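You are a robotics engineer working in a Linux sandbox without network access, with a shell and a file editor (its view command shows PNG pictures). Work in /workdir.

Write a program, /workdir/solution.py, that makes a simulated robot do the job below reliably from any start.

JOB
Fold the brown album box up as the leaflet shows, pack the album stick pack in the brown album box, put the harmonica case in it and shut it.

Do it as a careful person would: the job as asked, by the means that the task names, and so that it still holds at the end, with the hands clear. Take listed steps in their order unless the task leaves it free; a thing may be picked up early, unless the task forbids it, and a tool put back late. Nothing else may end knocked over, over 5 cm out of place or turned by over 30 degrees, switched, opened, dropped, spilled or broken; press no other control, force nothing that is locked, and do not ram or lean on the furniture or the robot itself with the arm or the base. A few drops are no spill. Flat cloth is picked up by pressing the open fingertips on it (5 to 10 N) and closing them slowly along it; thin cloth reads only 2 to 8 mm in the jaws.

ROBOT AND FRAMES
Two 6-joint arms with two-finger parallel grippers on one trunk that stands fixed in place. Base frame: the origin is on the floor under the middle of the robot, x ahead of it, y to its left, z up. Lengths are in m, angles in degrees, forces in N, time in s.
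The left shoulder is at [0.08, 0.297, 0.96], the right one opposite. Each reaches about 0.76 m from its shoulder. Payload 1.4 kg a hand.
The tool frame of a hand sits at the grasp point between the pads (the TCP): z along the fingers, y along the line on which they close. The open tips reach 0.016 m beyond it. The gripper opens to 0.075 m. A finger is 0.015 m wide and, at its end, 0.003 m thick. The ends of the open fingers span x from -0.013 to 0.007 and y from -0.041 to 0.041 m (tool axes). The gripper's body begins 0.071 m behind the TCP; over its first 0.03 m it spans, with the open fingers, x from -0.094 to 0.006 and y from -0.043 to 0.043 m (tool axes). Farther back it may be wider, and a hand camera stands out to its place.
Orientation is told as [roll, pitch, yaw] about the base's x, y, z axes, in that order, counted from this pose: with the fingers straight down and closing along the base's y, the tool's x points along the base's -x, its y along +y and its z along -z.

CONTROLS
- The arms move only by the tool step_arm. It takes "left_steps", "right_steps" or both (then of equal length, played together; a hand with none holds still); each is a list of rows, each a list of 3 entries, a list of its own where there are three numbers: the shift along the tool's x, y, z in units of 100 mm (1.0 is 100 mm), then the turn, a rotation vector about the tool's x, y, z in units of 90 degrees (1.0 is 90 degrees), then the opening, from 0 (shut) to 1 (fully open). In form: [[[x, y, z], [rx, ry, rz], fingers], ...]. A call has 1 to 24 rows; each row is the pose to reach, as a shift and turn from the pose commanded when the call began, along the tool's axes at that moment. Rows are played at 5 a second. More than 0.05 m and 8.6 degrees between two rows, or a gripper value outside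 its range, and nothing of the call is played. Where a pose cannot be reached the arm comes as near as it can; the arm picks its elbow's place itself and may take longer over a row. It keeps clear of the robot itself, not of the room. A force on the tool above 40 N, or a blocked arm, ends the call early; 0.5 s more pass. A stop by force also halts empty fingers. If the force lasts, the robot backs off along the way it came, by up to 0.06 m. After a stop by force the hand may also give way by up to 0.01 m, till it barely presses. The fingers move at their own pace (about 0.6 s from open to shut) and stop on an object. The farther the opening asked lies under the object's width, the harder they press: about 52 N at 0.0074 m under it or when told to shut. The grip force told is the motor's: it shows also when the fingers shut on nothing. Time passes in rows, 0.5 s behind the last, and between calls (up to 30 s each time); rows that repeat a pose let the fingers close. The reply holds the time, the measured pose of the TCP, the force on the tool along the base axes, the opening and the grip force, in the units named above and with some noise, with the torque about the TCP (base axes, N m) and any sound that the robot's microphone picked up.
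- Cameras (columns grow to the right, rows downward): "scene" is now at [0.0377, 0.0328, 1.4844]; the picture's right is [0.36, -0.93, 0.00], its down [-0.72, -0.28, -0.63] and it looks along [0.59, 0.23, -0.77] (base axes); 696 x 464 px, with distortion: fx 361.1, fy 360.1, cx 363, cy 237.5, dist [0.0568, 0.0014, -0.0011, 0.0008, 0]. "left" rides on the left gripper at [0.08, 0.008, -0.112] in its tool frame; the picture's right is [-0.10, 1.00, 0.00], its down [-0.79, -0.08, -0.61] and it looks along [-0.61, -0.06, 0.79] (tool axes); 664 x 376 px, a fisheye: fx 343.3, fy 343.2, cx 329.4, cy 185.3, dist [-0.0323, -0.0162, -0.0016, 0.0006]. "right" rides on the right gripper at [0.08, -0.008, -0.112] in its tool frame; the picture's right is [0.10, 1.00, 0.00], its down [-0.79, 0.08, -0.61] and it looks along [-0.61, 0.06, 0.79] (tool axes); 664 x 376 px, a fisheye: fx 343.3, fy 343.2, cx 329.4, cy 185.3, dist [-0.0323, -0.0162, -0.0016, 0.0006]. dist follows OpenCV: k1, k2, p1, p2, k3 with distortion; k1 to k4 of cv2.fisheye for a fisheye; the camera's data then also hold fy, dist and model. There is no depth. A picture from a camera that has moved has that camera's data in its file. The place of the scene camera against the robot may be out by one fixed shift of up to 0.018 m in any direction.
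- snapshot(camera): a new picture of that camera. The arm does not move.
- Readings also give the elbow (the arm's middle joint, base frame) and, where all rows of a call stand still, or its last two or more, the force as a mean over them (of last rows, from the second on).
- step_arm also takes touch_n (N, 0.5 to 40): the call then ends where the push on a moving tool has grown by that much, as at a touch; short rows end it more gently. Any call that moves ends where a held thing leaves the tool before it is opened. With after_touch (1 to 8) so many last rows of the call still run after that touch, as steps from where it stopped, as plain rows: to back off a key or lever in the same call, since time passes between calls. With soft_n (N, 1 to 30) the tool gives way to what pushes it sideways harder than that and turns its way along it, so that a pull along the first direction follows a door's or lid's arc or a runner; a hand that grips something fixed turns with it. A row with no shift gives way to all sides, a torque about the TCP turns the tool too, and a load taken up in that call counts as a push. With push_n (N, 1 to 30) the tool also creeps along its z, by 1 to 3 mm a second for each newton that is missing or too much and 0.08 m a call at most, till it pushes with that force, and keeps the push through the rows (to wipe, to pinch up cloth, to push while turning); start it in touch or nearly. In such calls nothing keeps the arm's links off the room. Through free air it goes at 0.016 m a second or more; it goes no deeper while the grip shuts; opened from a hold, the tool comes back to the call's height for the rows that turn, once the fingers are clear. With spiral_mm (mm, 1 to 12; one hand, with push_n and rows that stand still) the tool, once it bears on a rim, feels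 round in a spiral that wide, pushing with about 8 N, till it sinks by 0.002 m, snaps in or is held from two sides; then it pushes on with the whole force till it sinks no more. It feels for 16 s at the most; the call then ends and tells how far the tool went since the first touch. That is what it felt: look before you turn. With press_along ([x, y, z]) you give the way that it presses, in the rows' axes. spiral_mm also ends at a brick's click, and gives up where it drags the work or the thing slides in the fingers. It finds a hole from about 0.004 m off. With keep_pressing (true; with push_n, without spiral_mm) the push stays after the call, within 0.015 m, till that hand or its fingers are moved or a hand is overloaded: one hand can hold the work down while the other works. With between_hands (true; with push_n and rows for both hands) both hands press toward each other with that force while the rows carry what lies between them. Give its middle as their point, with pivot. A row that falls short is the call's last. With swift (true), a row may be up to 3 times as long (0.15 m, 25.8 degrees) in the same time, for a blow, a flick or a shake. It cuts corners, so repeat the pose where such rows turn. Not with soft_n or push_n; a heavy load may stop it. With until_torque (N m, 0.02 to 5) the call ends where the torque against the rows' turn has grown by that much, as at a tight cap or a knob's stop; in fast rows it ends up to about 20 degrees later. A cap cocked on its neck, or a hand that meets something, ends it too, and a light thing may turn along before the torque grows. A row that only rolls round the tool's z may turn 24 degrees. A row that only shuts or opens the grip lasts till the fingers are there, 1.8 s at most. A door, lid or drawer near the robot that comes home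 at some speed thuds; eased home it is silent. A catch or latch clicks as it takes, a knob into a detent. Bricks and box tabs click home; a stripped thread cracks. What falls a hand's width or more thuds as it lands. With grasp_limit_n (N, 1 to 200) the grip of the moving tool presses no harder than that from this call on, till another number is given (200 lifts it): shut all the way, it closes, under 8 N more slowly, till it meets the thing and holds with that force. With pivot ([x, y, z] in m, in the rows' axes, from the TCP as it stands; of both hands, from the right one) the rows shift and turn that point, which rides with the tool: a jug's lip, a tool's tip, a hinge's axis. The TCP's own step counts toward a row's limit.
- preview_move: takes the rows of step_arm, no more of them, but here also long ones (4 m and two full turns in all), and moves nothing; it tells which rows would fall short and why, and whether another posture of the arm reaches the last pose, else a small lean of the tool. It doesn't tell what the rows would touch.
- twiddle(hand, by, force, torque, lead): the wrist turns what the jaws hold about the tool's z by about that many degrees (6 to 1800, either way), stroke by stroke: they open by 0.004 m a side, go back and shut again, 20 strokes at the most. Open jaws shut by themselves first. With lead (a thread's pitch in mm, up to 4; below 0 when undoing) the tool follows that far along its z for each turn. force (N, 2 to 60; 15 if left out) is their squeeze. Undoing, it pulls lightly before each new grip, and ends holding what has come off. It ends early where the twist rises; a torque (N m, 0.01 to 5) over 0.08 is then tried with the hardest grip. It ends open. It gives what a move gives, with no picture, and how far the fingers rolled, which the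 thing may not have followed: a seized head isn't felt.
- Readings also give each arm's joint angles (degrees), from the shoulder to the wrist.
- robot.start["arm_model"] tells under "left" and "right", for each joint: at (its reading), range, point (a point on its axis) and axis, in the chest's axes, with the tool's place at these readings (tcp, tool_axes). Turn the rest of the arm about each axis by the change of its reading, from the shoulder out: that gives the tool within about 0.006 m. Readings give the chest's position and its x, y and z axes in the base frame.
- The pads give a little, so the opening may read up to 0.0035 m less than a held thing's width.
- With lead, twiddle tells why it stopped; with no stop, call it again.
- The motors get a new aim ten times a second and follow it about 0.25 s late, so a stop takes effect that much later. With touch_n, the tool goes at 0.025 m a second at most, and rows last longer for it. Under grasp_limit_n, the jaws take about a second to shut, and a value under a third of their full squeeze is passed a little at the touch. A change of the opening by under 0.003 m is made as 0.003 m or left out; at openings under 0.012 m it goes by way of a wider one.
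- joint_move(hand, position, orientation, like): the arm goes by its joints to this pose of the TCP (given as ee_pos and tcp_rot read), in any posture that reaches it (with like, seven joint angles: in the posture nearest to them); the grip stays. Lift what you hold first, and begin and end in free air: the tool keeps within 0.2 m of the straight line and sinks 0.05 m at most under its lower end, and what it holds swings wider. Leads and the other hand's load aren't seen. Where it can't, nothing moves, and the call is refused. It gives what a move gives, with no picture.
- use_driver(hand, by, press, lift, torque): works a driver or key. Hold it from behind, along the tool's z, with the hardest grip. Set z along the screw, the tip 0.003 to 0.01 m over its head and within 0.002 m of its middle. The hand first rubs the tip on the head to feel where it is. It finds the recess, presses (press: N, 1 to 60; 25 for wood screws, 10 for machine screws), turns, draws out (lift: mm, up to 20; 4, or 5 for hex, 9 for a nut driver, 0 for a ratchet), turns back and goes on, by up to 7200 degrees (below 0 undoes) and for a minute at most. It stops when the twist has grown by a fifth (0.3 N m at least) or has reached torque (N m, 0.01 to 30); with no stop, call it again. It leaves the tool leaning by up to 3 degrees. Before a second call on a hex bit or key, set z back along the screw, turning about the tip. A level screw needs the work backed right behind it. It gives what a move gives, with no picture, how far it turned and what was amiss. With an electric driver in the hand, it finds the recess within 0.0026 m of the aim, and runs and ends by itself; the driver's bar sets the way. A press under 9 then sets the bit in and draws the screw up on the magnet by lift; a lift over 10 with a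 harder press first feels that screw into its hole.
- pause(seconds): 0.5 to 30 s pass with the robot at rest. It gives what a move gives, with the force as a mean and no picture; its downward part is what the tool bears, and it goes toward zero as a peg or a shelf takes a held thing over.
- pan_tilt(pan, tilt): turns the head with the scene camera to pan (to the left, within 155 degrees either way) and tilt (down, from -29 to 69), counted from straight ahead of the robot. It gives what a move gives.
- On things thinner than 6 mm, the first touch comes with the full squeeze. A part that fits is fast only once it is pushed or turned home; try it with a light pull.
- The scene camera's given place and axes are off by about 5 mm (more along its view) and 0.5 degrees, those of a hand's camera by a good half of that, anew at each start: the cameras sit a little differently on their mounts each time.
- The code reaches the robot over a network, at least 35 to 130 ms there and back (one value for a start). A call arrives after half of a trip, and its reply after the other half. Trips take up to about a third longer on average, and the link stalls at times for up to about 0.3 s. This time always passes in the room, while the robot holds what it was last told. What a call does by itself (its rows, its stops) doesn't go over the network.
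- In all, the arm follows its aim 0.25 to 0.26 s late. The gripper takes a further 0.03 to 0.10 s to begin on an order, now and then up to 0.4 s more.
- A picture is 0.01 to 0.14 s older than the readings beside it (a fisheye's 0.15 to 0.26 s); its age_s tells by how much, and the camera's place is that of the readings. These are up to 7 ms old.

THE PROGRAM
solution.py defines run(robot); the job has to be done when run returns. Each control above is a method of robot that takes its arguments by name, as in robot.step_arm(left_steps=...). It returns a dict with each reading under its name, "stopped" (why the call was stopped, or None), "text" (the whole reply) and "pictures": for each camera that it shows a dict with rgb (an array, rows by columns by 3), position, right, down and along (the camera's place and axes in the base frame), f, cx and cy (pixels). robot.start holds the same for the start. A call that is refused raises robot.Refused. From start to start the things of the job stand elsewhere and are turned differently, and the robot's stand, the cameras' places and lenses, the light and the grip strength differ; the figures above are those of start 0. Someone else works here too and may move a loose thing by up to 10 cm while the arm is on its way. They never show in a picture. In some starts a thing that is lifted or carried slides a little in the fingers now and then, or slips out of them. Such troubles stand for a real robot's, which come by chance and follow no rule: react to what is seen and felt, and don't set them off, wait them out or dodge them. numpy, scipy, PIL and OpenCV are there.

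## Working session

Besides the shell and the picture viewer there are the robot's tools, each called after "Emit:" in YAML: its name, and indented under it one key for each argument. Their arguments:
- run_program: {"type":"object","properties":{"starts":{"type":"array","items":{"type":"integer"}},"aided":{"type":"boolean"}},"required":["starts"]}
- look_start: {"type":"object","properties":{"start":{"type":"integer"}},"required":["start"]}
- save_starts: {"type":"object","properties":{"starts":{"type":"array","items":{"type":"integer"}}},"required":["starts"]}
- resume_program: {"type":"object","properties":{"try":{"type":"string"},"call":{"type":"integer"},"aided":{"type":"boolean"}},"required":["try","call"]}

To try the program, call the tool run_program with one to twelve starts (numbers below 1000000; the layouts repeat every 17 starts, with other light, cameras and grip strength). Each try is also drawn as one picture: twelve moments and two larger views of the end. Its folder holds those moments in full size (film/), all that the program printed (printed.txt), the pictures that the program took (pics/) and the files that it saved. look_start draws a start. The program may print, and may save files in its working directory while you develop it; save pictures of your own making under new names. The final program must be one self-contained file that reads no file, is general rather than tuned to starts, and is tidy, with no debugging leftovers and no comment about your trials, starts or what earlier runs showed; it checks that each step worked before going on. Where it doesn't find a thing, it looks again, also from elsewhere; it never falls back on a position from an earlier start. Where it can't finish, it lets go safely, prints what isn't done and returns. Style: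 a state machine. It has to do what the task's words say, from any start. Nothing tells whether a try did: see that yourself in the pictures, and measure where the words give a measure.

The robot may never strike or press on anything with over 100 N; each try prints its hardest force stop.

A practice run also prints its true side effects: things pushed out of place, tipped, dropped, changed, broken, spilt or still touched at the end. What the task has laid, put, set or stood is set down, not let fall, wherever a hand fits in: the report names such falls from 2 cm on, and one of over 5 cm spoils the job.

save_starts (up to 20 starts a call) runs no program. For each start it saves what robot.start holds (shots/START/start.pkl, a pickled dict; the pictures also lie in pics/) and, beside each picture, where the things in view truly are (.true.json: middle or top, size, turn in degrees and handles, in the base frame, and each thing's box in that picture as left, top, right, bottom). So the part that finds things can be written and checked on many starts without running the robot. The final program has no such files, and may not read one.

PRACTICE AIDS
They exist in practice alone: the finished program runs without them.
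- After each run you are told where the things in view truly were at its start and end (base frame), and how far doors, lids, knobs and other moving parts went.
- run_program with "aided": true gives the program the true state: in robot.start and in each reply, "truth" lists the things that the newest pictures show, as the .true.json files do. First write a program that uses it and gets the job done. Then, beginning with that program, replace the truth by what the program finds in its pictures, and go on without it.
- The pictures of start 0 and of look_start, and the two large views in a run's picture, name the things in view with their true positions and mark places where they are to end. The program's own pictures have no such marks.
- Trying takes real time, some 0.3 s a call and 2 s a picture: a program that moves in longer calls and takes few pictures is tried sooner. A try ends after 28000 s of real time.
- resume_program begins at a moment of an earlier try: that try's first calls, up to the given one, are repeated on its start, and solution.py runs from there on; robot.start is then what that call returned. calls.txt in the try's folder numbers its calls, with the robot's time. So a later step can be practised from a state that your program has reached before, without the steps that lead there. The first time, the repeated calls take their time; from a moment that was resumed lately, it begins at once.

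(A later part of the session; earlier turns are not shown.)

Emit:
run_program:
  starts: [0,1,2,3,4,5,6,7,8]
  aided: true

```text
start 0: the program ran to its end; ended at 7 s after 8 calls; force stops 0; side effects: none; picture: runs/017_start0/film.png
truly, at the start (base frame, m): brown album box middle [0.436, 0.229, 0.741], turned 41.0 degrees; album stick pack middle [0.543, -0.026, 0.749], turned 178.0 degrees; brown album box inside top [0.435, 0.23, 0.743], turned 41.0 degrees; harmonica case middle [0.638, 0.041, 0.751], turned -84.0 degrees; brown album box left back ear middle [0.275, 0.23, 0.741], turned to 0.0 degrees (shut 90.0, open 0.0); brown album box back wall middle [0.366, 0.309, 0.741], turned to -0.0 degrees (shut 90.0, open 0.0); brown album box left lid wing middle [0.214, 0.316, 0.741], turned to 0.0 degrees (shut 90.0, open 0.0); brown album box left side middle [0.344, 0.15, 0.741], turned to 0.0 degrees (shut 90.0, open 0.0); brown album box lid middle [0.3, 0.386, 0.741], turned to 0.0 degrees (shut 90.0, open 0.0); brown album box right back ear middle [0.458, 0.388, 0.741], turned to 0.0 degrees (shut 90.0, open 0.0); brown album box lid flap middle [0.237, 0.459, 0.741], turned to 0.0 degrees (shut 90.0, open 0.0); brown album box left front ear middle [0.415, 0.069, 0.741], turned to -0.0 degrees (shut 90.0, open 0.0); brown album box right lid wing middle [0.382, 0.461, 0.741], turned to 0.0 degrees (shut 90.0, open 0.0); brown album box front wall middle [0.505, 0.149, 0.741], turned to -0.0 degrees (shut 90.0, open 0.0); brown album box right side middle [0.527, 0.308, 0.741], turned to 0.0 degrees (shut 90.0, open 0.0); brown album box wall top middle [0.524, 0.128, 0.741], turned to -0.0 degrees (shut 90.0, open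 0.0)
truly, at the end (base frame, m): brown album box middle [0.436, 0.229, 0.741], turned 41.0 degrees; album stick pack middle [0.543, -0.026, 0.749], turned 178.0 degrees; brown album box inside top [0.435, 0.23, 0.743], turned 41.0 degrees; harmonica case middle [0.638, 0.041, 0.751], turned -84.0 degrees; brown album box lid flap middle [0.237, 0.459, 0.741], turned to 0.0 degrees (shut 90.0, open 0.0); brown album box lid middle [0.3, 0.386, 0.741], turned to 0.0 degrees (shut 90.0, open 0.0); brown album box right lid wing middle [0.382, 0.461, 0.741], turned to 0.0 degrees (shut 90.0, open 0.0); brown album box left lid wing middle [0.214, 0.316, 0.741], turned to 0.0 degrees (shut 90.0, open 0.0); brown album box back wall middle [0.366, 0.309, 0.741], turned to -0.0 degrees (shut 90.0, open 0.0); brown album box right back ear middle [0.458, 0.388, 0.741], turned to 0.0 degrees (shut 90.0, open 0.0); album box leaflet middle [0.565, 0.459, 0.873], turned -45.0 degrees; brown album box left back ear middle [0.275, 0.23, 0.741], turned to 0.0 degrees (shut 90.0, open 0.0)
truly, parts that move: brown album box left back ear turns from 90 (shut) to 0 (open) degrees: 0 at the start, 0 to 0 on the way, 0 at the end; brown album box back wall turns from 90 (shut) to 0 (open) degrees: -0 at the start, -0 to -0 on the way, -0 at the end; brown album box left lid wing turns from 90 (shut) to 0 (open) degrees: 0 at the start, 0 to 0 on the way, 0 at the end; brown album box left side turns from 90 (shut) to 0 (open) degrees: 0 at the start, 0 to 0 on the way, 0 at the end; brown album box lid turns from 90 (shut) to 0 (open) degrees: 0 at the start, 0 to 0 on the way, 0 at the end; brown album box right back ear turns from 90 (shut) to 0 (open) degrees: 0 at the start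, 0 to 0 on the way, 0 at the end; brown album box lid flap turns from 90 (shut) to 0 (open) degrees: 0 at the start, 0 to 0 on the way, 0 at the end; brown album box left front ear turns from 90 (shut) to 0 (open) degrees: -0 at the start, -0 to -0 on the way, -0 at the end

start 1: the program ran to its end; ended at 8 s after 8 calls; force stops 0; side effects: none; picture: runs/017_start1/film.png
truly, at the start (base frame, m): brown album box middle [0.481, 0.075, 0.741], turned 52.0 degrees; album stick pack middle [0.709, -0.166, 0.749], turned -33.0 degrees; brown album box inside top [0.48, 0.076, 0.743], turned 52.0 degrees; harmonica case middle [0.709, -0.038, 0.751], turned 41.0 degrees; brown album box left lid wing middle [0.247, 0.117, 0.741], turned to 0.0 degrees (shut 90.0, open 0.0); brown album box left back ear middle [0.323, 0.045, 0.741], turned to 0.0 degrees (shut 90.0, open 0.0); brown album box back wall middle [0.397, 0.14, 0.741], turned to -0.0 degrees (shut 90.0, open 0.0); brown album box lid middle [0.318, 0.202, 0.741], turned to 0.0 degrees (shut 90.0, open 0.0); brown album box left side middle [0.406, -0.021, 0.741], turned to 0.0 degrees (shut 90.0, open 0.0); brown album box left front ear middle [0.491, -0.087, 0.741], turned to -0.0 degrees (shut 90.0, open 0.0); brown album box lid flap middle [0.242, 0.262, 0.741], turned to 0.0 degrees (shut 90.0, open 0.0); brown album box right lid wing middle [0.384, 0.292, 0.741], turned to 0.0 degrees (shut 90.0, open 0.0); brown album box right back ear middle [0.472, 0.235, 0.741], turned to 0.0 degrees (shut 90.0, open 0.0); brown album box right side middle [0.556, 0.17, 0.741], turned to 0.0 degrees (shut 90.0, open 0.0); brown album box front wall middle [0.565, 0.009, 0.741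], turned to -0.0 degrees (shut 90.0, open 0.0); brown album box wall top middle [0.587, -0.008, 0.741], turned to -0.0 degrees (shut 90.0, open 0.0)
truly, at the end (base frame, m): brown album box middle [0.481, 0.075, 0.741], turned 52.0 degrees; album stick pack middle [0.709, -0.166, 0.749], turned -33.0 degrees; brown album box inside top [0.48, 0.076, 0.743], turned 52.0 degrees; harmonica case middle [0.709, -0.038, 0.751], turned 41.0 degrees; teal band t-shirt middle [0.218, 0.74, 0.776], its own corners (two of the hem, then the upper outer ends) [[0.159, 0.793, 0.745], [0.216, 0.747, 0.745], [0.183, 0.635, 0.745], [0.234, 0.833, 0.745]], the middle of its top edge [0.261, 0.664, 0.749], 21% lying open; shirt basket middle [0.209, 0.735, 0.785], turned -135.0 degrees; brown album box lid flap middle [0.242, 0.262, 0.741], turned to 0.0 degrees (shut 90.0, open 0.0); brown album box right lid wing middle [0.384, 0.292, 0.741], turned to 0.0 degrees (shut 90.0, open 0.0); brown album box lid middle [0.318, 0.202, 0.741], turned to 0.0 degrees (shut 90.0, open 0.0)
truly, parts that move: brown album box left lid wing turns from 90 (shut) to 0 (open) degrees: 0 at the start, 0 to 0 on the way, 0 at the end; brown album box left back ear turns from 90 (shut) to 0 (open) degrees: 0 at the start, 0 to 0 on the way, 0 at the end; brown album box back wall turns from 90 (shut) to 0 (open) degrees: -0 at the start, -0 to -0 on the way, -0 at the end; brown album box lid turns from 90 (shut) to 0 (open) degrees: 0 at the start, 0 to 0 on the way, 0 at the end; brown album box left side turns from 90 (shut) to 0 (open) degrees: 0 at the start, 0 to 0 on the way, 0 at the end; brown album box left front ear turns from 90 (shut) to 0 (open) degrees: -0 at the start, -0 to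 -0 on the way, -0 at the end; brown album box lid flap turns from 90 (shut) to 0 (open) degrees: 0 at the start, 0 to 0 on the way, 0 at the end; brown album box right lid wing turns from 90 (shut) to 0 (open) degrees: 0 at the start, 0 to 0 on the way, 0 at the end

start 2: the program ran to its end; ended at 8 s after 8 calls; force stops 0; side effects: none; picture: runs/017_start2/film.png
truly, at the start (base frame, m): brown album box middle [0.349, 0.063, 0.741], turned 42.0 degrees; album stick pack middle [0.506, -0.15, 0.749], turned 166.0 degrees; brown album box inside top [0.348, 0.064, 0.743], turned 42.0 degrees; harmonica case middle [0.6, -0.013, 0.751], turned 167.0 degrees; brown album box back wall middle [0.278, 0.142, 0.741], turned to -0.0 degrees (shut 90.0, open 0.0); brown album box left front ear middle [0.331, -0.098, 0.741], turned to -0.0 degrees (shut 90.0, open 0.0); brown album box right side middle [0.439, 0.144, 0.741], turned to 0.0 degrees (shut 90.0, open 0.0); brown album box left side middle [0.259, -0.018, 0.741], turned to 0.0 degrees (shut 90.0, open 0.0); brown album box right back ear middle [0.368, 0.222, 0.741], turned to 0.0 degrees (shut 90.0, open 0.0); brown album box left back ear middle [0.188, 0.06, 0.741], turned to 0.0 degrees (shut 90.0, open 0.0); brown album box front wall middle [0.42, -0.016, 0.741], turned to -0.0 degrees (shut 90.0, open 0.0); brown album box inner wall middle [0.457, -0.057, 0.741], turned to 0.0 degrees (shut 90.0, open 0.0); brown album box lid middle [0.21, 0.217, 0.741], turned to 0.0 degrees (shut 90.0, open 0.0); brown album box wall top middle [0.439, -0.037, 0.741], turned to -0.0 degrees (shut 90.0, open 0.0); brown album box right front ear middle [0.511, 0.064, 0.741],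 turned to -0.0 degrees (shut 90.0, open 0.0); brown album box right lid wing middle [0.29, 0.293, 0.741], turned to 0.0 degrees (shut 90.0, open 0.0)
truly, at the end (base frame, m): brown album box middle [0.349, 0.063, 0.741], turned 42.0 degrees; album stick pack middle [0.506, -0.15, 0.749], turned 166.0 degrees; brown album box inside top [0.348, 0.064, 0.743], turned 42.0 degrees; harmonica case middle [0.6, -0.013, 0.751], turned 167.0 degrees; album box leaflet middle [0.495, 0.389, 0.873], turned -45.0 degrees; brown album box right lid wing middle [0.29, 0.293, 0.741], turned to 0.0 degrees (shut 90.0, open 0.0); brown album box lid flap middle [0.146, 0.288, 0.741], turned to 0.0 degrees (shut 90.0, open 0.0); teal band t-shirt middle [0.041, 0.775, 0.776], its own corners (two of the hem, then the upper outer ends) [[-0.018, 0.828, 0.745], [0.039, 0.783, 0.745], [0.007, 0.671, 0.745], [0.057, 0.868, 0.745]], the middle of its top edge [0.084, 0.699, 0.749], 21% lying open; shirt basket middle [0.033, 0.771, 0.785], turned -135.0 degrees; brown album box lid middle [0.21, 0.217, 0.741], turned to 0.0 degrees (shut 90.0, open 0.0); brown album box right back ear middle [0.368, 0.222, 0.741], turned to 0.0 degrees (shut 90.0, open 0.0)
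truly, parts that move: brown album box back wall turns from 90 (shut) to 0 (open) degrees: -0 at the start, -0 to -0 on the way, -0 at the end; brown album box left front ear turns from 90 (shut) to 0 (open) degrees: -0 at the start, -0 to -0 on the way, -0 at the end; brown album box right side turns from 90 (shut) to 0 (open) degrees: 0 at the start, 0 to 0 on the way, 0 at the end; brown album box left side turns from 90 (shut) to 0 (open) degrees: 0 at the start, 0 to 0 on the way, 0 at the end; brown album box right back ear turns from 90 (shut) to 0 (open) degrees: 0 at the start, 0 to 0 on the way, 0 at the end; brown album box left back ear turns from 90 (shut) to 0 (open) degrees: 0 at the start, 0 to 0 on the way, 0 at the end; brown album box front wall turns from 90 (shut) to 0 (open) degrees: -0 at the start, -0 to -0 on the way, -0 at the end; brown album box inner wall turns from 90 (shut) to 0 (open) degrees: 0 at the start, 0 to 0 on the way, 0 at the end

start 3: the program ran to its end; ended at 7 s after 8 calls; force stops 0; side effects: none; picture: runs/017_start3/film.png
truly, at the start (base frame, m): brown album box middle [0.417, 0.083, 0.741], turned 57.0 degrees; album stick pack middle [0.533, -0.17, 0.749], turned -127.0 degrees; brown album box inside top [0.415, 0.084, 0.743], turned 57.0 degrees; harmonica case middle [0.644, -0.05, 0.751], turned -38.0 degrees; brown album box back wall middle [0.327, 0.14, 0.741], turned to -0.0 degrees (shut 90.0, open 0.0); brown album box right back ear middle [0.393, 0.242, 0.741], turned to 0.0 degrees (shut 90.0, open 0.0); brown album box lid middle [0.242, 0.194, 0.741], turned to 0.0 degrees (shut 90.0, open 0.0); brown album box right lid wing middle [0.299, 0.289, 0.741], turned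 to 0.0 degrees (shut 90.0, open 0.0); brown album box right side middle [0.482, 0.185, 0.741], turned to 0.0 degrees (shut 90.0, open 0.0); album box leaflet middle [0.565, 0.318, 0.873], turned -45.0 degrees; brown album box left back ear middle [0.262, 0.038, 0.741], turned to 0.0 degrees (shut 90.0, open 0.0); brown album box left lid wing middle [0.18, 0.102, 0.741], turned to 0.0 degrees (shut 90.0, open 0.0); brown album box lid flap middle [0.16, 0.246, 0.741], turned to 0.0 degrees (shut 90.0, open 0.0); brown album box left side middle [0.352, -0.019, 0.741], turned to 0.0 degrees (shut 90.0, open 0.0); brown album box front wall middle [0.506, 0.026, 0.741], turned to -0.0 degrees (shut 90.0, open 0.0); brown album box right front ear middle [0.572, 0.127, 0.741], turned to -0.0 degrees (shut 90.0, open 0.0)
truly, at the end (base frame, m): brown album box middle [0.417, 0.083, 0.741], turned 57.0 degrees; album stick pack middle [0.533, -0.17, 0.749], turned -127.0 degrees; brown album box inside top [0.415, 0.084, 0.743], turned 57.0 degrees; harmonica case middle [0.644, -0.05, 0.751], turned -38.0 degrees; shirt basket middle [0.103, 0.7, 0.785], turned -135.0 degrees; brown album box right lid wing middle [0.299, 0.289, 0.741], turned to 0.0 degrees (shut 90.0, open 0.0); brown album box lid flap middle [0.16, 0.246, 0.741], turned to 0.0 degrees (shut 90.0, open 0.0); brown album box lid middle [0.242, 0.194, 0.741], turned to 0.0 degrees (shut 90.0, open 0.0); brown album box right back ear middle [0.393, 0.242, 0.741], turned to 0.0 degrees (shut 90.0, open 0.0); album box leaflet middle [0.565, 0.318, 0.873], turned -45.0 degrees
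truly, parts that move: brown album box back wall turns from 90 (shut) to 0 (open) degrees: -0 at the start, -0 to -0 on the way, -0 at the end; brown album box right back ear turns from 90 (shut) to 0 (open) degrees: 0 at the start, 0 to 0 on the way, 0 at the end; brown album box lid turns from 90 (shut) to 0 (open) degrees: 0 at the start, 0 to 0 on the way, 0 at the end; brown album box right lid wing turns from 90 (shut) to 0 (open) degrees: 0 at the start, 0 to 0 on the way, 0 at the end; brown album box right side turns from 90 (shut) to 0 (open) degrees: 0 at the start, 0 to 0 on the way, 0 at the end; brown album box left back ear turns from 90 (shut) to 0 (open) degrees: 0 at the start, 0 to 0 on the way, 0 at the end; brown album box left lid wing turns from 90 (shut) to 0 (open) degrees: 0 at the start, 0 to 0 on the way, 0 at the end; brown album box lid flap turns from 90 (shut) to 0 (open) degrees: 0 at the start, 0 to 0 on the way, 0 at the end

start 4: the program ran to its end; ended at 7 s after 8 calls; force stops 0; side effects: none; picture: runs/017_start4/film.png
truly, at the start (base frame, m): brown album box middle [0.345, 0.139, 0.741], turned 53.0 degrees; album stick pack middle [0.515, -0.06, 0.749], turned 87.0 degrees; brown album box inside top [0.344, 0.14, 0.743], turned 53.0 degrees; harmonica case middle [0.607, -0.002, 0.751], turned -37.0 degrees; brown album box back wall middle [0.261, 0.204, 0.741], turned to -0.0 degrees (shut 90.0, open 0.0); brown album box right back ear middle [0.334, 0.299, 0.741], turned to 0.0 degrees (shut 90.0, open 0.0); brown album box right side middle [0.419, 0.235, 0.741], turned to 0.0 degrees (shut 90.0, open 0.0); album box leaflet middle [0.495, 0.389, 0.873], turned -45.0 degrees; brown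 album box lid middle [0.18, 0.265, 0.741], turned to 0.0 degrees (shut 90.0, open 0.0); brown album box right lid wing middle [0.245, 0.355, 0.741], turned to 0.0 degrees (shut 90.0, open 0.0); brown album box front wall middle [0.429, 0.075, 0.741], turned to -0.0 degrees (shut 90.0, open 0.0); brown album box left back ear middle [0.187, 0.107, 0.741], turned to 0.0 degrees (shut 90.0, open 0.0); brown album box right front ear middle [0.504, 0.17, 0.741], turned to -0.0 degrees (shut 90.0, open 0.0); brown album box left side middle [0.271, 0.043, 0.741], turned to 0.0 degrees (shut 90.0, open 0.0); brown album box wall top middle [0.451, 0.058, 0.741], turned to -0.0 degrees (shut 90.0, open 0.0); brown album box left lid wing middle [0.11, 0.179, 0.741], turned to 0.0 degrees (shut 90.0, open 0.0)
truly, at the end (base frame, m): brown album box middle [0.345, 0.139, 0.741], turned 53.0 degrees; album stick pack middle [0.515, -0.06, 0.749], turned 87.0 degrees; brown album box inside top [0.344, 0.14, 0.743], turned 53.0 degrees; harmonica case middle [0.607, -0.002, 0.751], turned -37.0 degrees; brown album box right lid wing middle [0.245, 0.355, 0.741], turned to 0.0 degrees (shut 90.0, open 0.0); brown album box lid flap middle [0.104, 0.324, 0.741], turned to 0.0 degrees (shut 90.0, open 0.0); album box leaflet middle [0.495, 0.389, 0.873], turned -45.0 degrees; brown album box right back ear middle [0.334, 0.299, 0.741], turned to 0.0 degrees (shut 90.0, open 0.0); teal band t-shirt middle [0.041, 0.775, 0.776], its own corners (two of the hem, then the upper outer ends) [[-0.018, 0.828, 0.745], [0.039, 0.783, 0.745], [0.007, 0.671, 0.745], [0.057, 0.868, 0.745]], the middle of its top edge [0.084, 0.699, 0.749], 21% lying open; brown album box lid middle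 [0.18, 0.265, 0.741], turned to 0.0 degrees (shut 90.0, open 0.0); shirt basket middle [0.033, 0.771, 0.785], turned -135.0 degrees; brown album box back wall middle [0.261, 0.204, 0.741], turned to -0.0 degrees (shut 90.0, open 0.0); brown album box right side middle [0.419, 0.235, 0.741], turned to 0.0 degrees (shut 90.0, open 0.0)
truly, parts that move: brown album box back wall turns from 90 (shut) to 0 (open) degrees: -0 at the start, -0 to -0 on the way, -0 at the end; brown album box right back ear turns from 90 (shut) to 0 (open) degrees: 0 at the start, 0 to 0 on the way, 0 at the end; brown album box right side turns from 90 (shut) to 0 (open) degrees: 0 at the start, 0 to 0 on the way, 0 at the end; brown album box lid turns from 90 (shut) to 0 (open) degrees: 0 at the start, 0 to 0 on the way, 0 at the end; brown album box right lid wing turns from 90 (shut) to 0 (open) degrees: 0 at the start, 0 to 0 on the way, 0 at the end; brown album box front wall turns from 90 (shut) to 0 (open) degrees: -0 at the start, -0 to -0 on the way, -0 at the end; brown album box left back ear turns from 90 (shut) to 0 (open) degrees: 0 at the start, 0 to 0 on the way, 0 at the end; brown album box right front ear turns from 90 (shut) to 0 (open) degrees: -0 at the start, -0 to -0 on the way, -0 at the end

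start 5: the program ran to its end; ended at 8 s after 8 calls; force stops 0; side effects: none; picture: runs/017_start5/film.png
truly, at the start (base frame, m): brown album box middle [0.358, 0.062, 0.741], turned 52.0 degrees; album stick pack middle [0.585, -0.154, 0.749], turned 17.0 degrees; brown album box inside top [0.357, 0.063, 0.743], turned 52.0 degrees; harmonica case middle [0.633, -0.07, 0.751], turned -50.0 degrees; brown album box back wall middle [0.275, 0.128, 0.741], turned to -0.0 degrees (shut 90.0, open 0.0); brown album box left front ear middle [0.367, -0.1, 0.741], turned to -0.0 degrees (shut 90.0, open 0.0); brown album box right back ear middle [0.35, 0.222, 0.741], turned to 0.0 degrees (shut 90.0, open 0.0); brown album box lid middle [0.196, 0.191, 0.741], turned to 0.0 degrees (shut 90.0, open 0.0); brown album box right side middle [0.433, 0.157, 0.741], turned to 0.0 degrees (shut 90.0, open 0.0); brown album box left back ear middle [0.2, 0.033, 0.741], turned to 0.0 degrees (shut 90.0, open 0.0); brown album box left side middle [0.283, -0.033, 0.741], turned to 0.0 degrees (shut 90.0, open 0.0); brown album box right lid wing middle [0.262, 0.28, 0.741], turned to 0.0 degrees (shut 90.0, open 0.0); brown album box left lid wing middle [0.124, 0.106, 0.741], turned to 0.0 degrees (shut 90.0, open 0.0); brown album box front wall middle [0.441, -0.004, 0.741], turned to -0.0 degrees (shut 90.0, open 0.0); brown album box inner wall middle [0.485, -0.038, 0.741], turned to 0.0 degrees (shut 90.0, open 0.0); brown album box wall top middle [0.463, -0.021, 0.741], turned to -0.0 degrees (shut 90.0, open 0.0)
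truly, at the end (base frame, m): brown album box middle [0.358, 0.062, 0.741], turned 52.0 degrees; album stick pack middle [0.585, -0.154, 0.749], turned 17.0 degrees; brown album box inside top [0.357, 0.063, 0.743], turned 52.0 degrees; harmonica case middle [0.633, -0.07, 0.751], turned -50.0 degrees; brown album box right lid wing middle [0.262, 0.28, 0.741], turned to 0.0 degrees (shut 90.0, open 0.0); brown album box lid flap middle [0.12, 0.251, 0.741], turned to 0.0 degrees (shut 90.0, open 0.0); album box leaflet middle [0.53, 0.353, 0.873], turned -45.0 degrees; brown album box right back ear middle [0.35, 0.222, 0.741], turned to 0.0 degrees (shut 90.0, open 0.0); brown album box lid middle [0.196, 0.191, 0.741], turned to 0.0 degrees (shut 90.0, open 0.0)
truly, parts that move: brown album box back wall turns from 90 (shut) to 0 (open) degrees: -0 at the start, -0 to -0 on the way, -0 at the end; brown album box left front ear turns from 90 (shut) to 0 (open) degrees: -0 at the start, -0 to -0 on the way, -0 at the end; brown album box right back ear turns from 90 (shut) to 0 (open) degrees: 0 at the start, 0 to 0 on the way, 0 at the end; brown album box lid turns from 90 (shut) to 0 (open) degrees: 0 at the start, 0 to 0 on the way, 0 at the end; brown album box right side turns from 90 (shut) to 0 (open) degrees: 0 at the start, 0 to 0 on the way, 0 at the end; brown album box left back ear turns from 90 (shut) to 0 (open) degrees: 0 at the start, 0 to 0 on the way, 0 at the end; brown album box left side turns from 90 (shut) to 0 (open) degrees: 0 at the start, 0 to 0 on the way, 0 at the end; brown album box right lid wing turns from 90 (shut) to 0 (open) degrees: 0 at the start, 0 to 0 on the way, 0 at the end

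start 6: the program ran to its end; ended at 6 s after 8 calls; force stops 0; side effects: none; picture: runs/017_start6/film.png
truly, at the start (base frame, m): brown album box middle [0.461, 0.149, 0.741], turned -7.0 degrees; album stick pack middle [0.399, -0.164, 0.749], turned -86.0 degrees; brown album box inside top [0.461, 0.151, 0.743], turned -7.0 degrees; harmonica case middle [0.554, -0.102, 0.751], turned -162.0 degrees; brown album box left lid wing middle [0.376, 0.371, 0.741], turned to 0.0 degrees (shut 90.0, open 0.0); brown album box left back ear middle [0.353, 0.269, 0.741], turned to 0.0 degrees (shut 90.0, open 0.0); brown album box lid flap middle [0.497, 0.451, 0.741], turned to 0.0 degrees (shut 90.0, open 0.0); brown album box lid middle [0.486, 0.355, 0.741], turned to 0.0 degrees (shut 90.0, open 0.0); brown album box back wall middle [0.474, 0.255, 0.741], turned to -0.0 degrees (shut 90.0, open 0.0); brown album box left side middle [0.341, 0.164, 0.741], turned to 0.0 degrees (shut 90.0, open 0.0)
truly, at the end (base frame, m): brown album box middle [0.461, 0.149, 0.741], turned -7.0 degrees; album stick pack middle [0.399, -0.164, 0.749], turned -86.0 degrees; brown album box inside top [0.461, 0.151, 0.743], turned -7.0 degrees; harmonica case middle [0.554, -0.102, 0.751], turned -162.0 degrees; brown album box left lid wing middle [0.376, 0.371, 0.741], turned to 0.0 degrees (shut 90.0, open 0.0); brown album box left back ear middle [0.353, 0.269, 0.741], turned to 0.0 degrees (shut 90.0, open 0.0); brown album box lid flap middle [0.497, 0.451, 0.741], turned to 0.0 degrees (shut 90.0, open 0.0); brown album box lid middle [0.486, 0.355, 0.741], turned to 0.0 degrees (shut 90.0, open 0.0); brown album box back wall middle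 [0.474, 0.255, 0.741], turned to -0.0 degrees (shut 90.0, open 0.0)
truly, parts that move: brown album box left lid wing turns from 90 (shut) to 0 (open) degrees: 0 at the start, 0 to 0 on the way, 0 at the end; brown album box left back ear turns from 90 (shut) to 0 (open) degrees: 0 at the start, 0 to 0 on the way, 0 at the end; brown album box lid flap turns from 90 (shut) to 0 (open) degrees: 0 at the start, 0 to 0 on the way, 0 at the end; brown album box lid turns from 90 (shut) to 0 (open) degrees: 0 at the start, 0 to 0 on the way, 0 at the end; brown album box back wall turns from 90 (shut) to 0 (open) degrees: -0 at the start, -0 to -0 on the way, -0 at the end; brown album box left side turns from 90 (shut) to 0 (open) degrees: 0 at the start, 0 to 0 on the way, 0 at the end

start 7: the program ran to its end; ended at 7 s after 8 calls; force stops 0; side effects: none; picture: runs/017_start7/film.png
truly, at the start (base frame, m): brown album box middle [0.431, 0.163, 0.741], turned 17.0 degrees; album stick pack middle [0.396, -0.156, 0.749], turned 145.0 degrees; brown album box inside top [0.43, 0.165, 0.743], turned 17.0 degrees; harmonica case middle [0.489, -0.124, 0.751], turned 87.0 degrees; brown album box left back ear middle [0.284, 0.229, 0.741], turned to 0.0 degrees (shut 90.0, open 0.0); brown album box back wall middle [0.4, 0.265, 0.741], turned to -0.0 degrees (shut 90.0, open 0.0); brown album box left side middle [0.315, 0.128, 0.741], turned to 0.0 degrees (shut 90.0, open 0.0); brown album box left lid wing middle [0.264, 0.332, 0.741], turned to 0.0 degrees (shut 90.0, open 0.0); brown album box lid middle [0.371, 0.362, 0.741], turned to -0.0 degrees (shut 90.0, open 0.0); brown album box left front ear middle [0.346, 0.025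, 0.741], turned to -0.0 degrees (shut 90.0, open 0.0); brown album box right back ear middle [0.516, 0.3, 0.741], turned to 0.0 degrees (shut 90.0, open 0.0); brown album box front wall middle [0.462, 0.061, 0.741], turned to -0.0 degrees (shut 90.0, open 0.0); brown album box right side middle [0.547, 0.198, 0.741], turned to 0.0 degrees (shut 90.0, open 0.0); brown album box right lid wing middle [0.476, 0.397, 0.741], turned to 0.0 degrees (shut 90.0, open 0.0); brown album box lid flap middle [0.343, 0.454, 0.741], turned to 0.0 degrees (shut 90.0, open 0.0); brown album box wall top middle [0.47, 0.035, 0.741], turned to -0.0 degrees (shut 90.0, open 0.0)
truly, at the end (base frame, m): brown album box middle [0.431, 0.163, 0.741], turned 17.0 degrees; album stick pack middle [0.396, -0.156, 0.749], turned 145.0 degrees; brown album box inside top [0.43, 0.165, 0.743], turned 17.0 degrees; harmonica case middle [0.489, -0.124, 0.751], turned 87.0 degrees; brown album box lid flap middle [0.343, 0.454, 0.741], turned to 0.0 degrees (shut 90.0, open 0.0); brown album box left lid wing middle [0.264, 0.332, 0.741], turned to 0.0 degrees (shut 90.0, open 0.0); brown album box lid middle [0.371, 0.362, 0.741], turned to -0.0 degrees (shut 90.0, open 0.0); brown album box right lid wing middle [0.476, 0.397, 0.741], turned to 0.0 degrees (shut 90.0, open 0.0); brown album box left back ear middle [0.284, 0.229, 0.741], turned to 0.0 degrees (shut 90.0, open 0.0); brown album box back wall middle [0.4, 0.265, 0.741], turned to -0.0 degrees (shut 90.0, open 0.0); brown album box right back ear middle [0.516, 0.3, 0.741], turned to 0.0 degrees (shut 90.0, open 0.0)
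truly, parts that move: brown album box left back ear turns from 90 (shut) to 0 (open) degrees: 0 at the start, 0 to 0 on the way, 0 at the end; brown album box back wall turns from 90 (shut) to 0 (open) degrees: -0 at the start, -0 to -0 on the way, -0 at the end; brown album box left side turns from 90 (shut) to 0 (open) degrees: 0 at the start, 0 to 0 on the way, 0 at the end; brown album box left lid wing turns from 90 (shut) to 0 (open) degrees: 0 at the start, 0 to 0 on the way, 0 at the end; brown album box lid turns from 90 (shut) to 0 (open) degrees: -0 at the start, -0 to -0 on the way, -0 at the end; brown album box left front ear turns from 90 (shut) to 0 (open) degrees: -0 at the start, -0 to -0 on the way, -0 at the end; brown album box right back ear turns from 90 (shut) to 0 (open) degrees: 0 at the start, 0 to 0 on the way, 0 at the end; brown album box front wall turns from 90 (shut) to 0 (open) degrees: -0 at the start, -0 to -0 on the way, -0 at the end

start 8: the program ran to its end; ended at 7 s after 8 calls; force stops 0; side effects: none; picture: runs/017_start8/film.png
truly, at the start (base frame, m): brown album box middle [0.33, 0.163, 0.741], turned 22.0 degrees; album stick pack middle [0.495, -0.068, 0.749], turned -80.0 degrees; brown album box inside top [0.329, 0.164, 0.743], turned 22.0 degrees; harmonica case middle [0.593, 0.068, 0.751], turned -25.0 degrees; brown album box back wall middle [0.291, 0.262, 0.741], turned to -0.0 degrees (shut 90.0, open 0.0); brown album box right back ear middle [0.403, 0.305, 0.741], turned to 0.0 degrees (shut 90.0, open 0.0); brown album box lid middle [0.253, 0.355, 0.741], turned to 0.0 degrees (shut 90.0, open 0.0); brown album box left back ear middle [0.178, 0.217, 0.741], turned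 to 0.0 degrees (shut 90.0, open 0.0); brown album box right side middle [0.442, 0.207, 0.741], turned to 0.0 degrees (shut 90.0, open 0.0); brown album box right lid wing middle [0.355, 0.399, 0.741], turned to 0.0 degrees (shut 90.0, open 0.0); brown album box left side middle [0.217, 0.118, 0.741], turned to 0.0 degrees (shut 90.0, open 0.0); brown album box left lid wing middle [0.149, 0.318, 0.741], turned to 0.0 degrees (shut 90.0, open 0.0); brown album box front wall middle [0.369, 0.064, 0.741], turned to -0.0 degrees (shut 90.0, open 0.0); album box leaflet middle [0.53, 0.424, 0.873], turned -45.0 degrees; brown album box lid flap middle [0.218, 0.445, 0.741], turned to 0.0 degrees (shut 90.0, open 0.0); brown album box wall top middle [0.379, 0.038, 0.741], turned to -0.0 degrees (shut 90.0, open 0.0)
truly, at the end (base frame, m): brown album box middle [0.33, 0.163, 0.741], turned 22.0 degrees; album stick pack middle [0.495, -0.068, 0.749], turned -80.0 degrees; brown album box inside top [0.329, 0.164, 0.743], turned 22.0 degrees; harmonica case middle [0.593, 0.068, 0.751], turned -25.0 degrees; brown album box lid flap middle [0.218, 0.445, 0.741], turned to 0.0 degrees (shut 90.0, open 0.0); brown album box lid middle [0.253, 0.355, 0.741], turned to 0.0 degrees (shut 90.0, open 0.0); brown album box right lid wing middle [0.355, 0.399, 0.741], turned to 0.0 degrees (shut 90.0, open 0.0); brown album box left lid wing middle [0.149, 0.318, 0.741], turned to 0.0 degrees (shut 90.0, open 0.0); album box leaflet middle [0.53, 0.424, 0.873], turned -45.0 degrees; brown album box back wall middle [0.291, 0.262, 0.741], turned to -0.0 degrees (shut 90.0, open 0.0); brown album box right back ear middle [0.403, 0.305, 0.741], turned to 0.0 degrees (shut 90.0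, open 0.0); teal band t-shirt middle [0.077, 0.811, 0.776], its own corners (two of the hem, then the upper outer ends) [[0.017, 0.863, 0.745], [0.074, 0.818, 0.745], [0.042, 0.706, 0.745], [0.092, 0.904, 0.745]], the middle of its top edge [0.12, 0.735, 0.749], 21% lying open; brown album box left back ear middle [0.178, 0.217, 0.741], turned to 0.0 degrees (shut 90.0, open 0.0); shirt basket middle [0.068, 0.806, 0.785], turned -135.0 degrees
truly, parts that move: brown album box back wall turns from 90 (shut) to 0 (open) degrees: -0 at the start, -0 to -0 on the way, -0 at the end; brown album box right back ear turns from 90 (shut) to 0 (open) degrees: 0 at the start, 0 to 0 on the way, 0 at the end; brown album box lid turns from 90 (shut) to 0 (open) degrees: 0 at the start, 0 to 0 on the way, 0 at the end; brown album box left back ear turns from 90 (shut) to 0 (open) degrees: 0 at the start, 0 to 0 on the way, 0 at the end; brown album box right side turns from 90 (shut) to 0 (open) degrees: 0 at the start, 0 to 0 on the way, 0 at the end; brown album box right lid wing turns from 90 (shut) to 0 (open) degrees: 0 at the start, 0 to 0 on the way, 0 at the end; brown album box left side turns from 90 (shut) to 0 (open) degrees: 0 at the start, 0 to 0 on the way, 0 at the end; brown album box left lid wing turns from 90 (shut) to 0 (open) degrees: 0 at the start, 0 to 0 on the way, 0 at the end
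```

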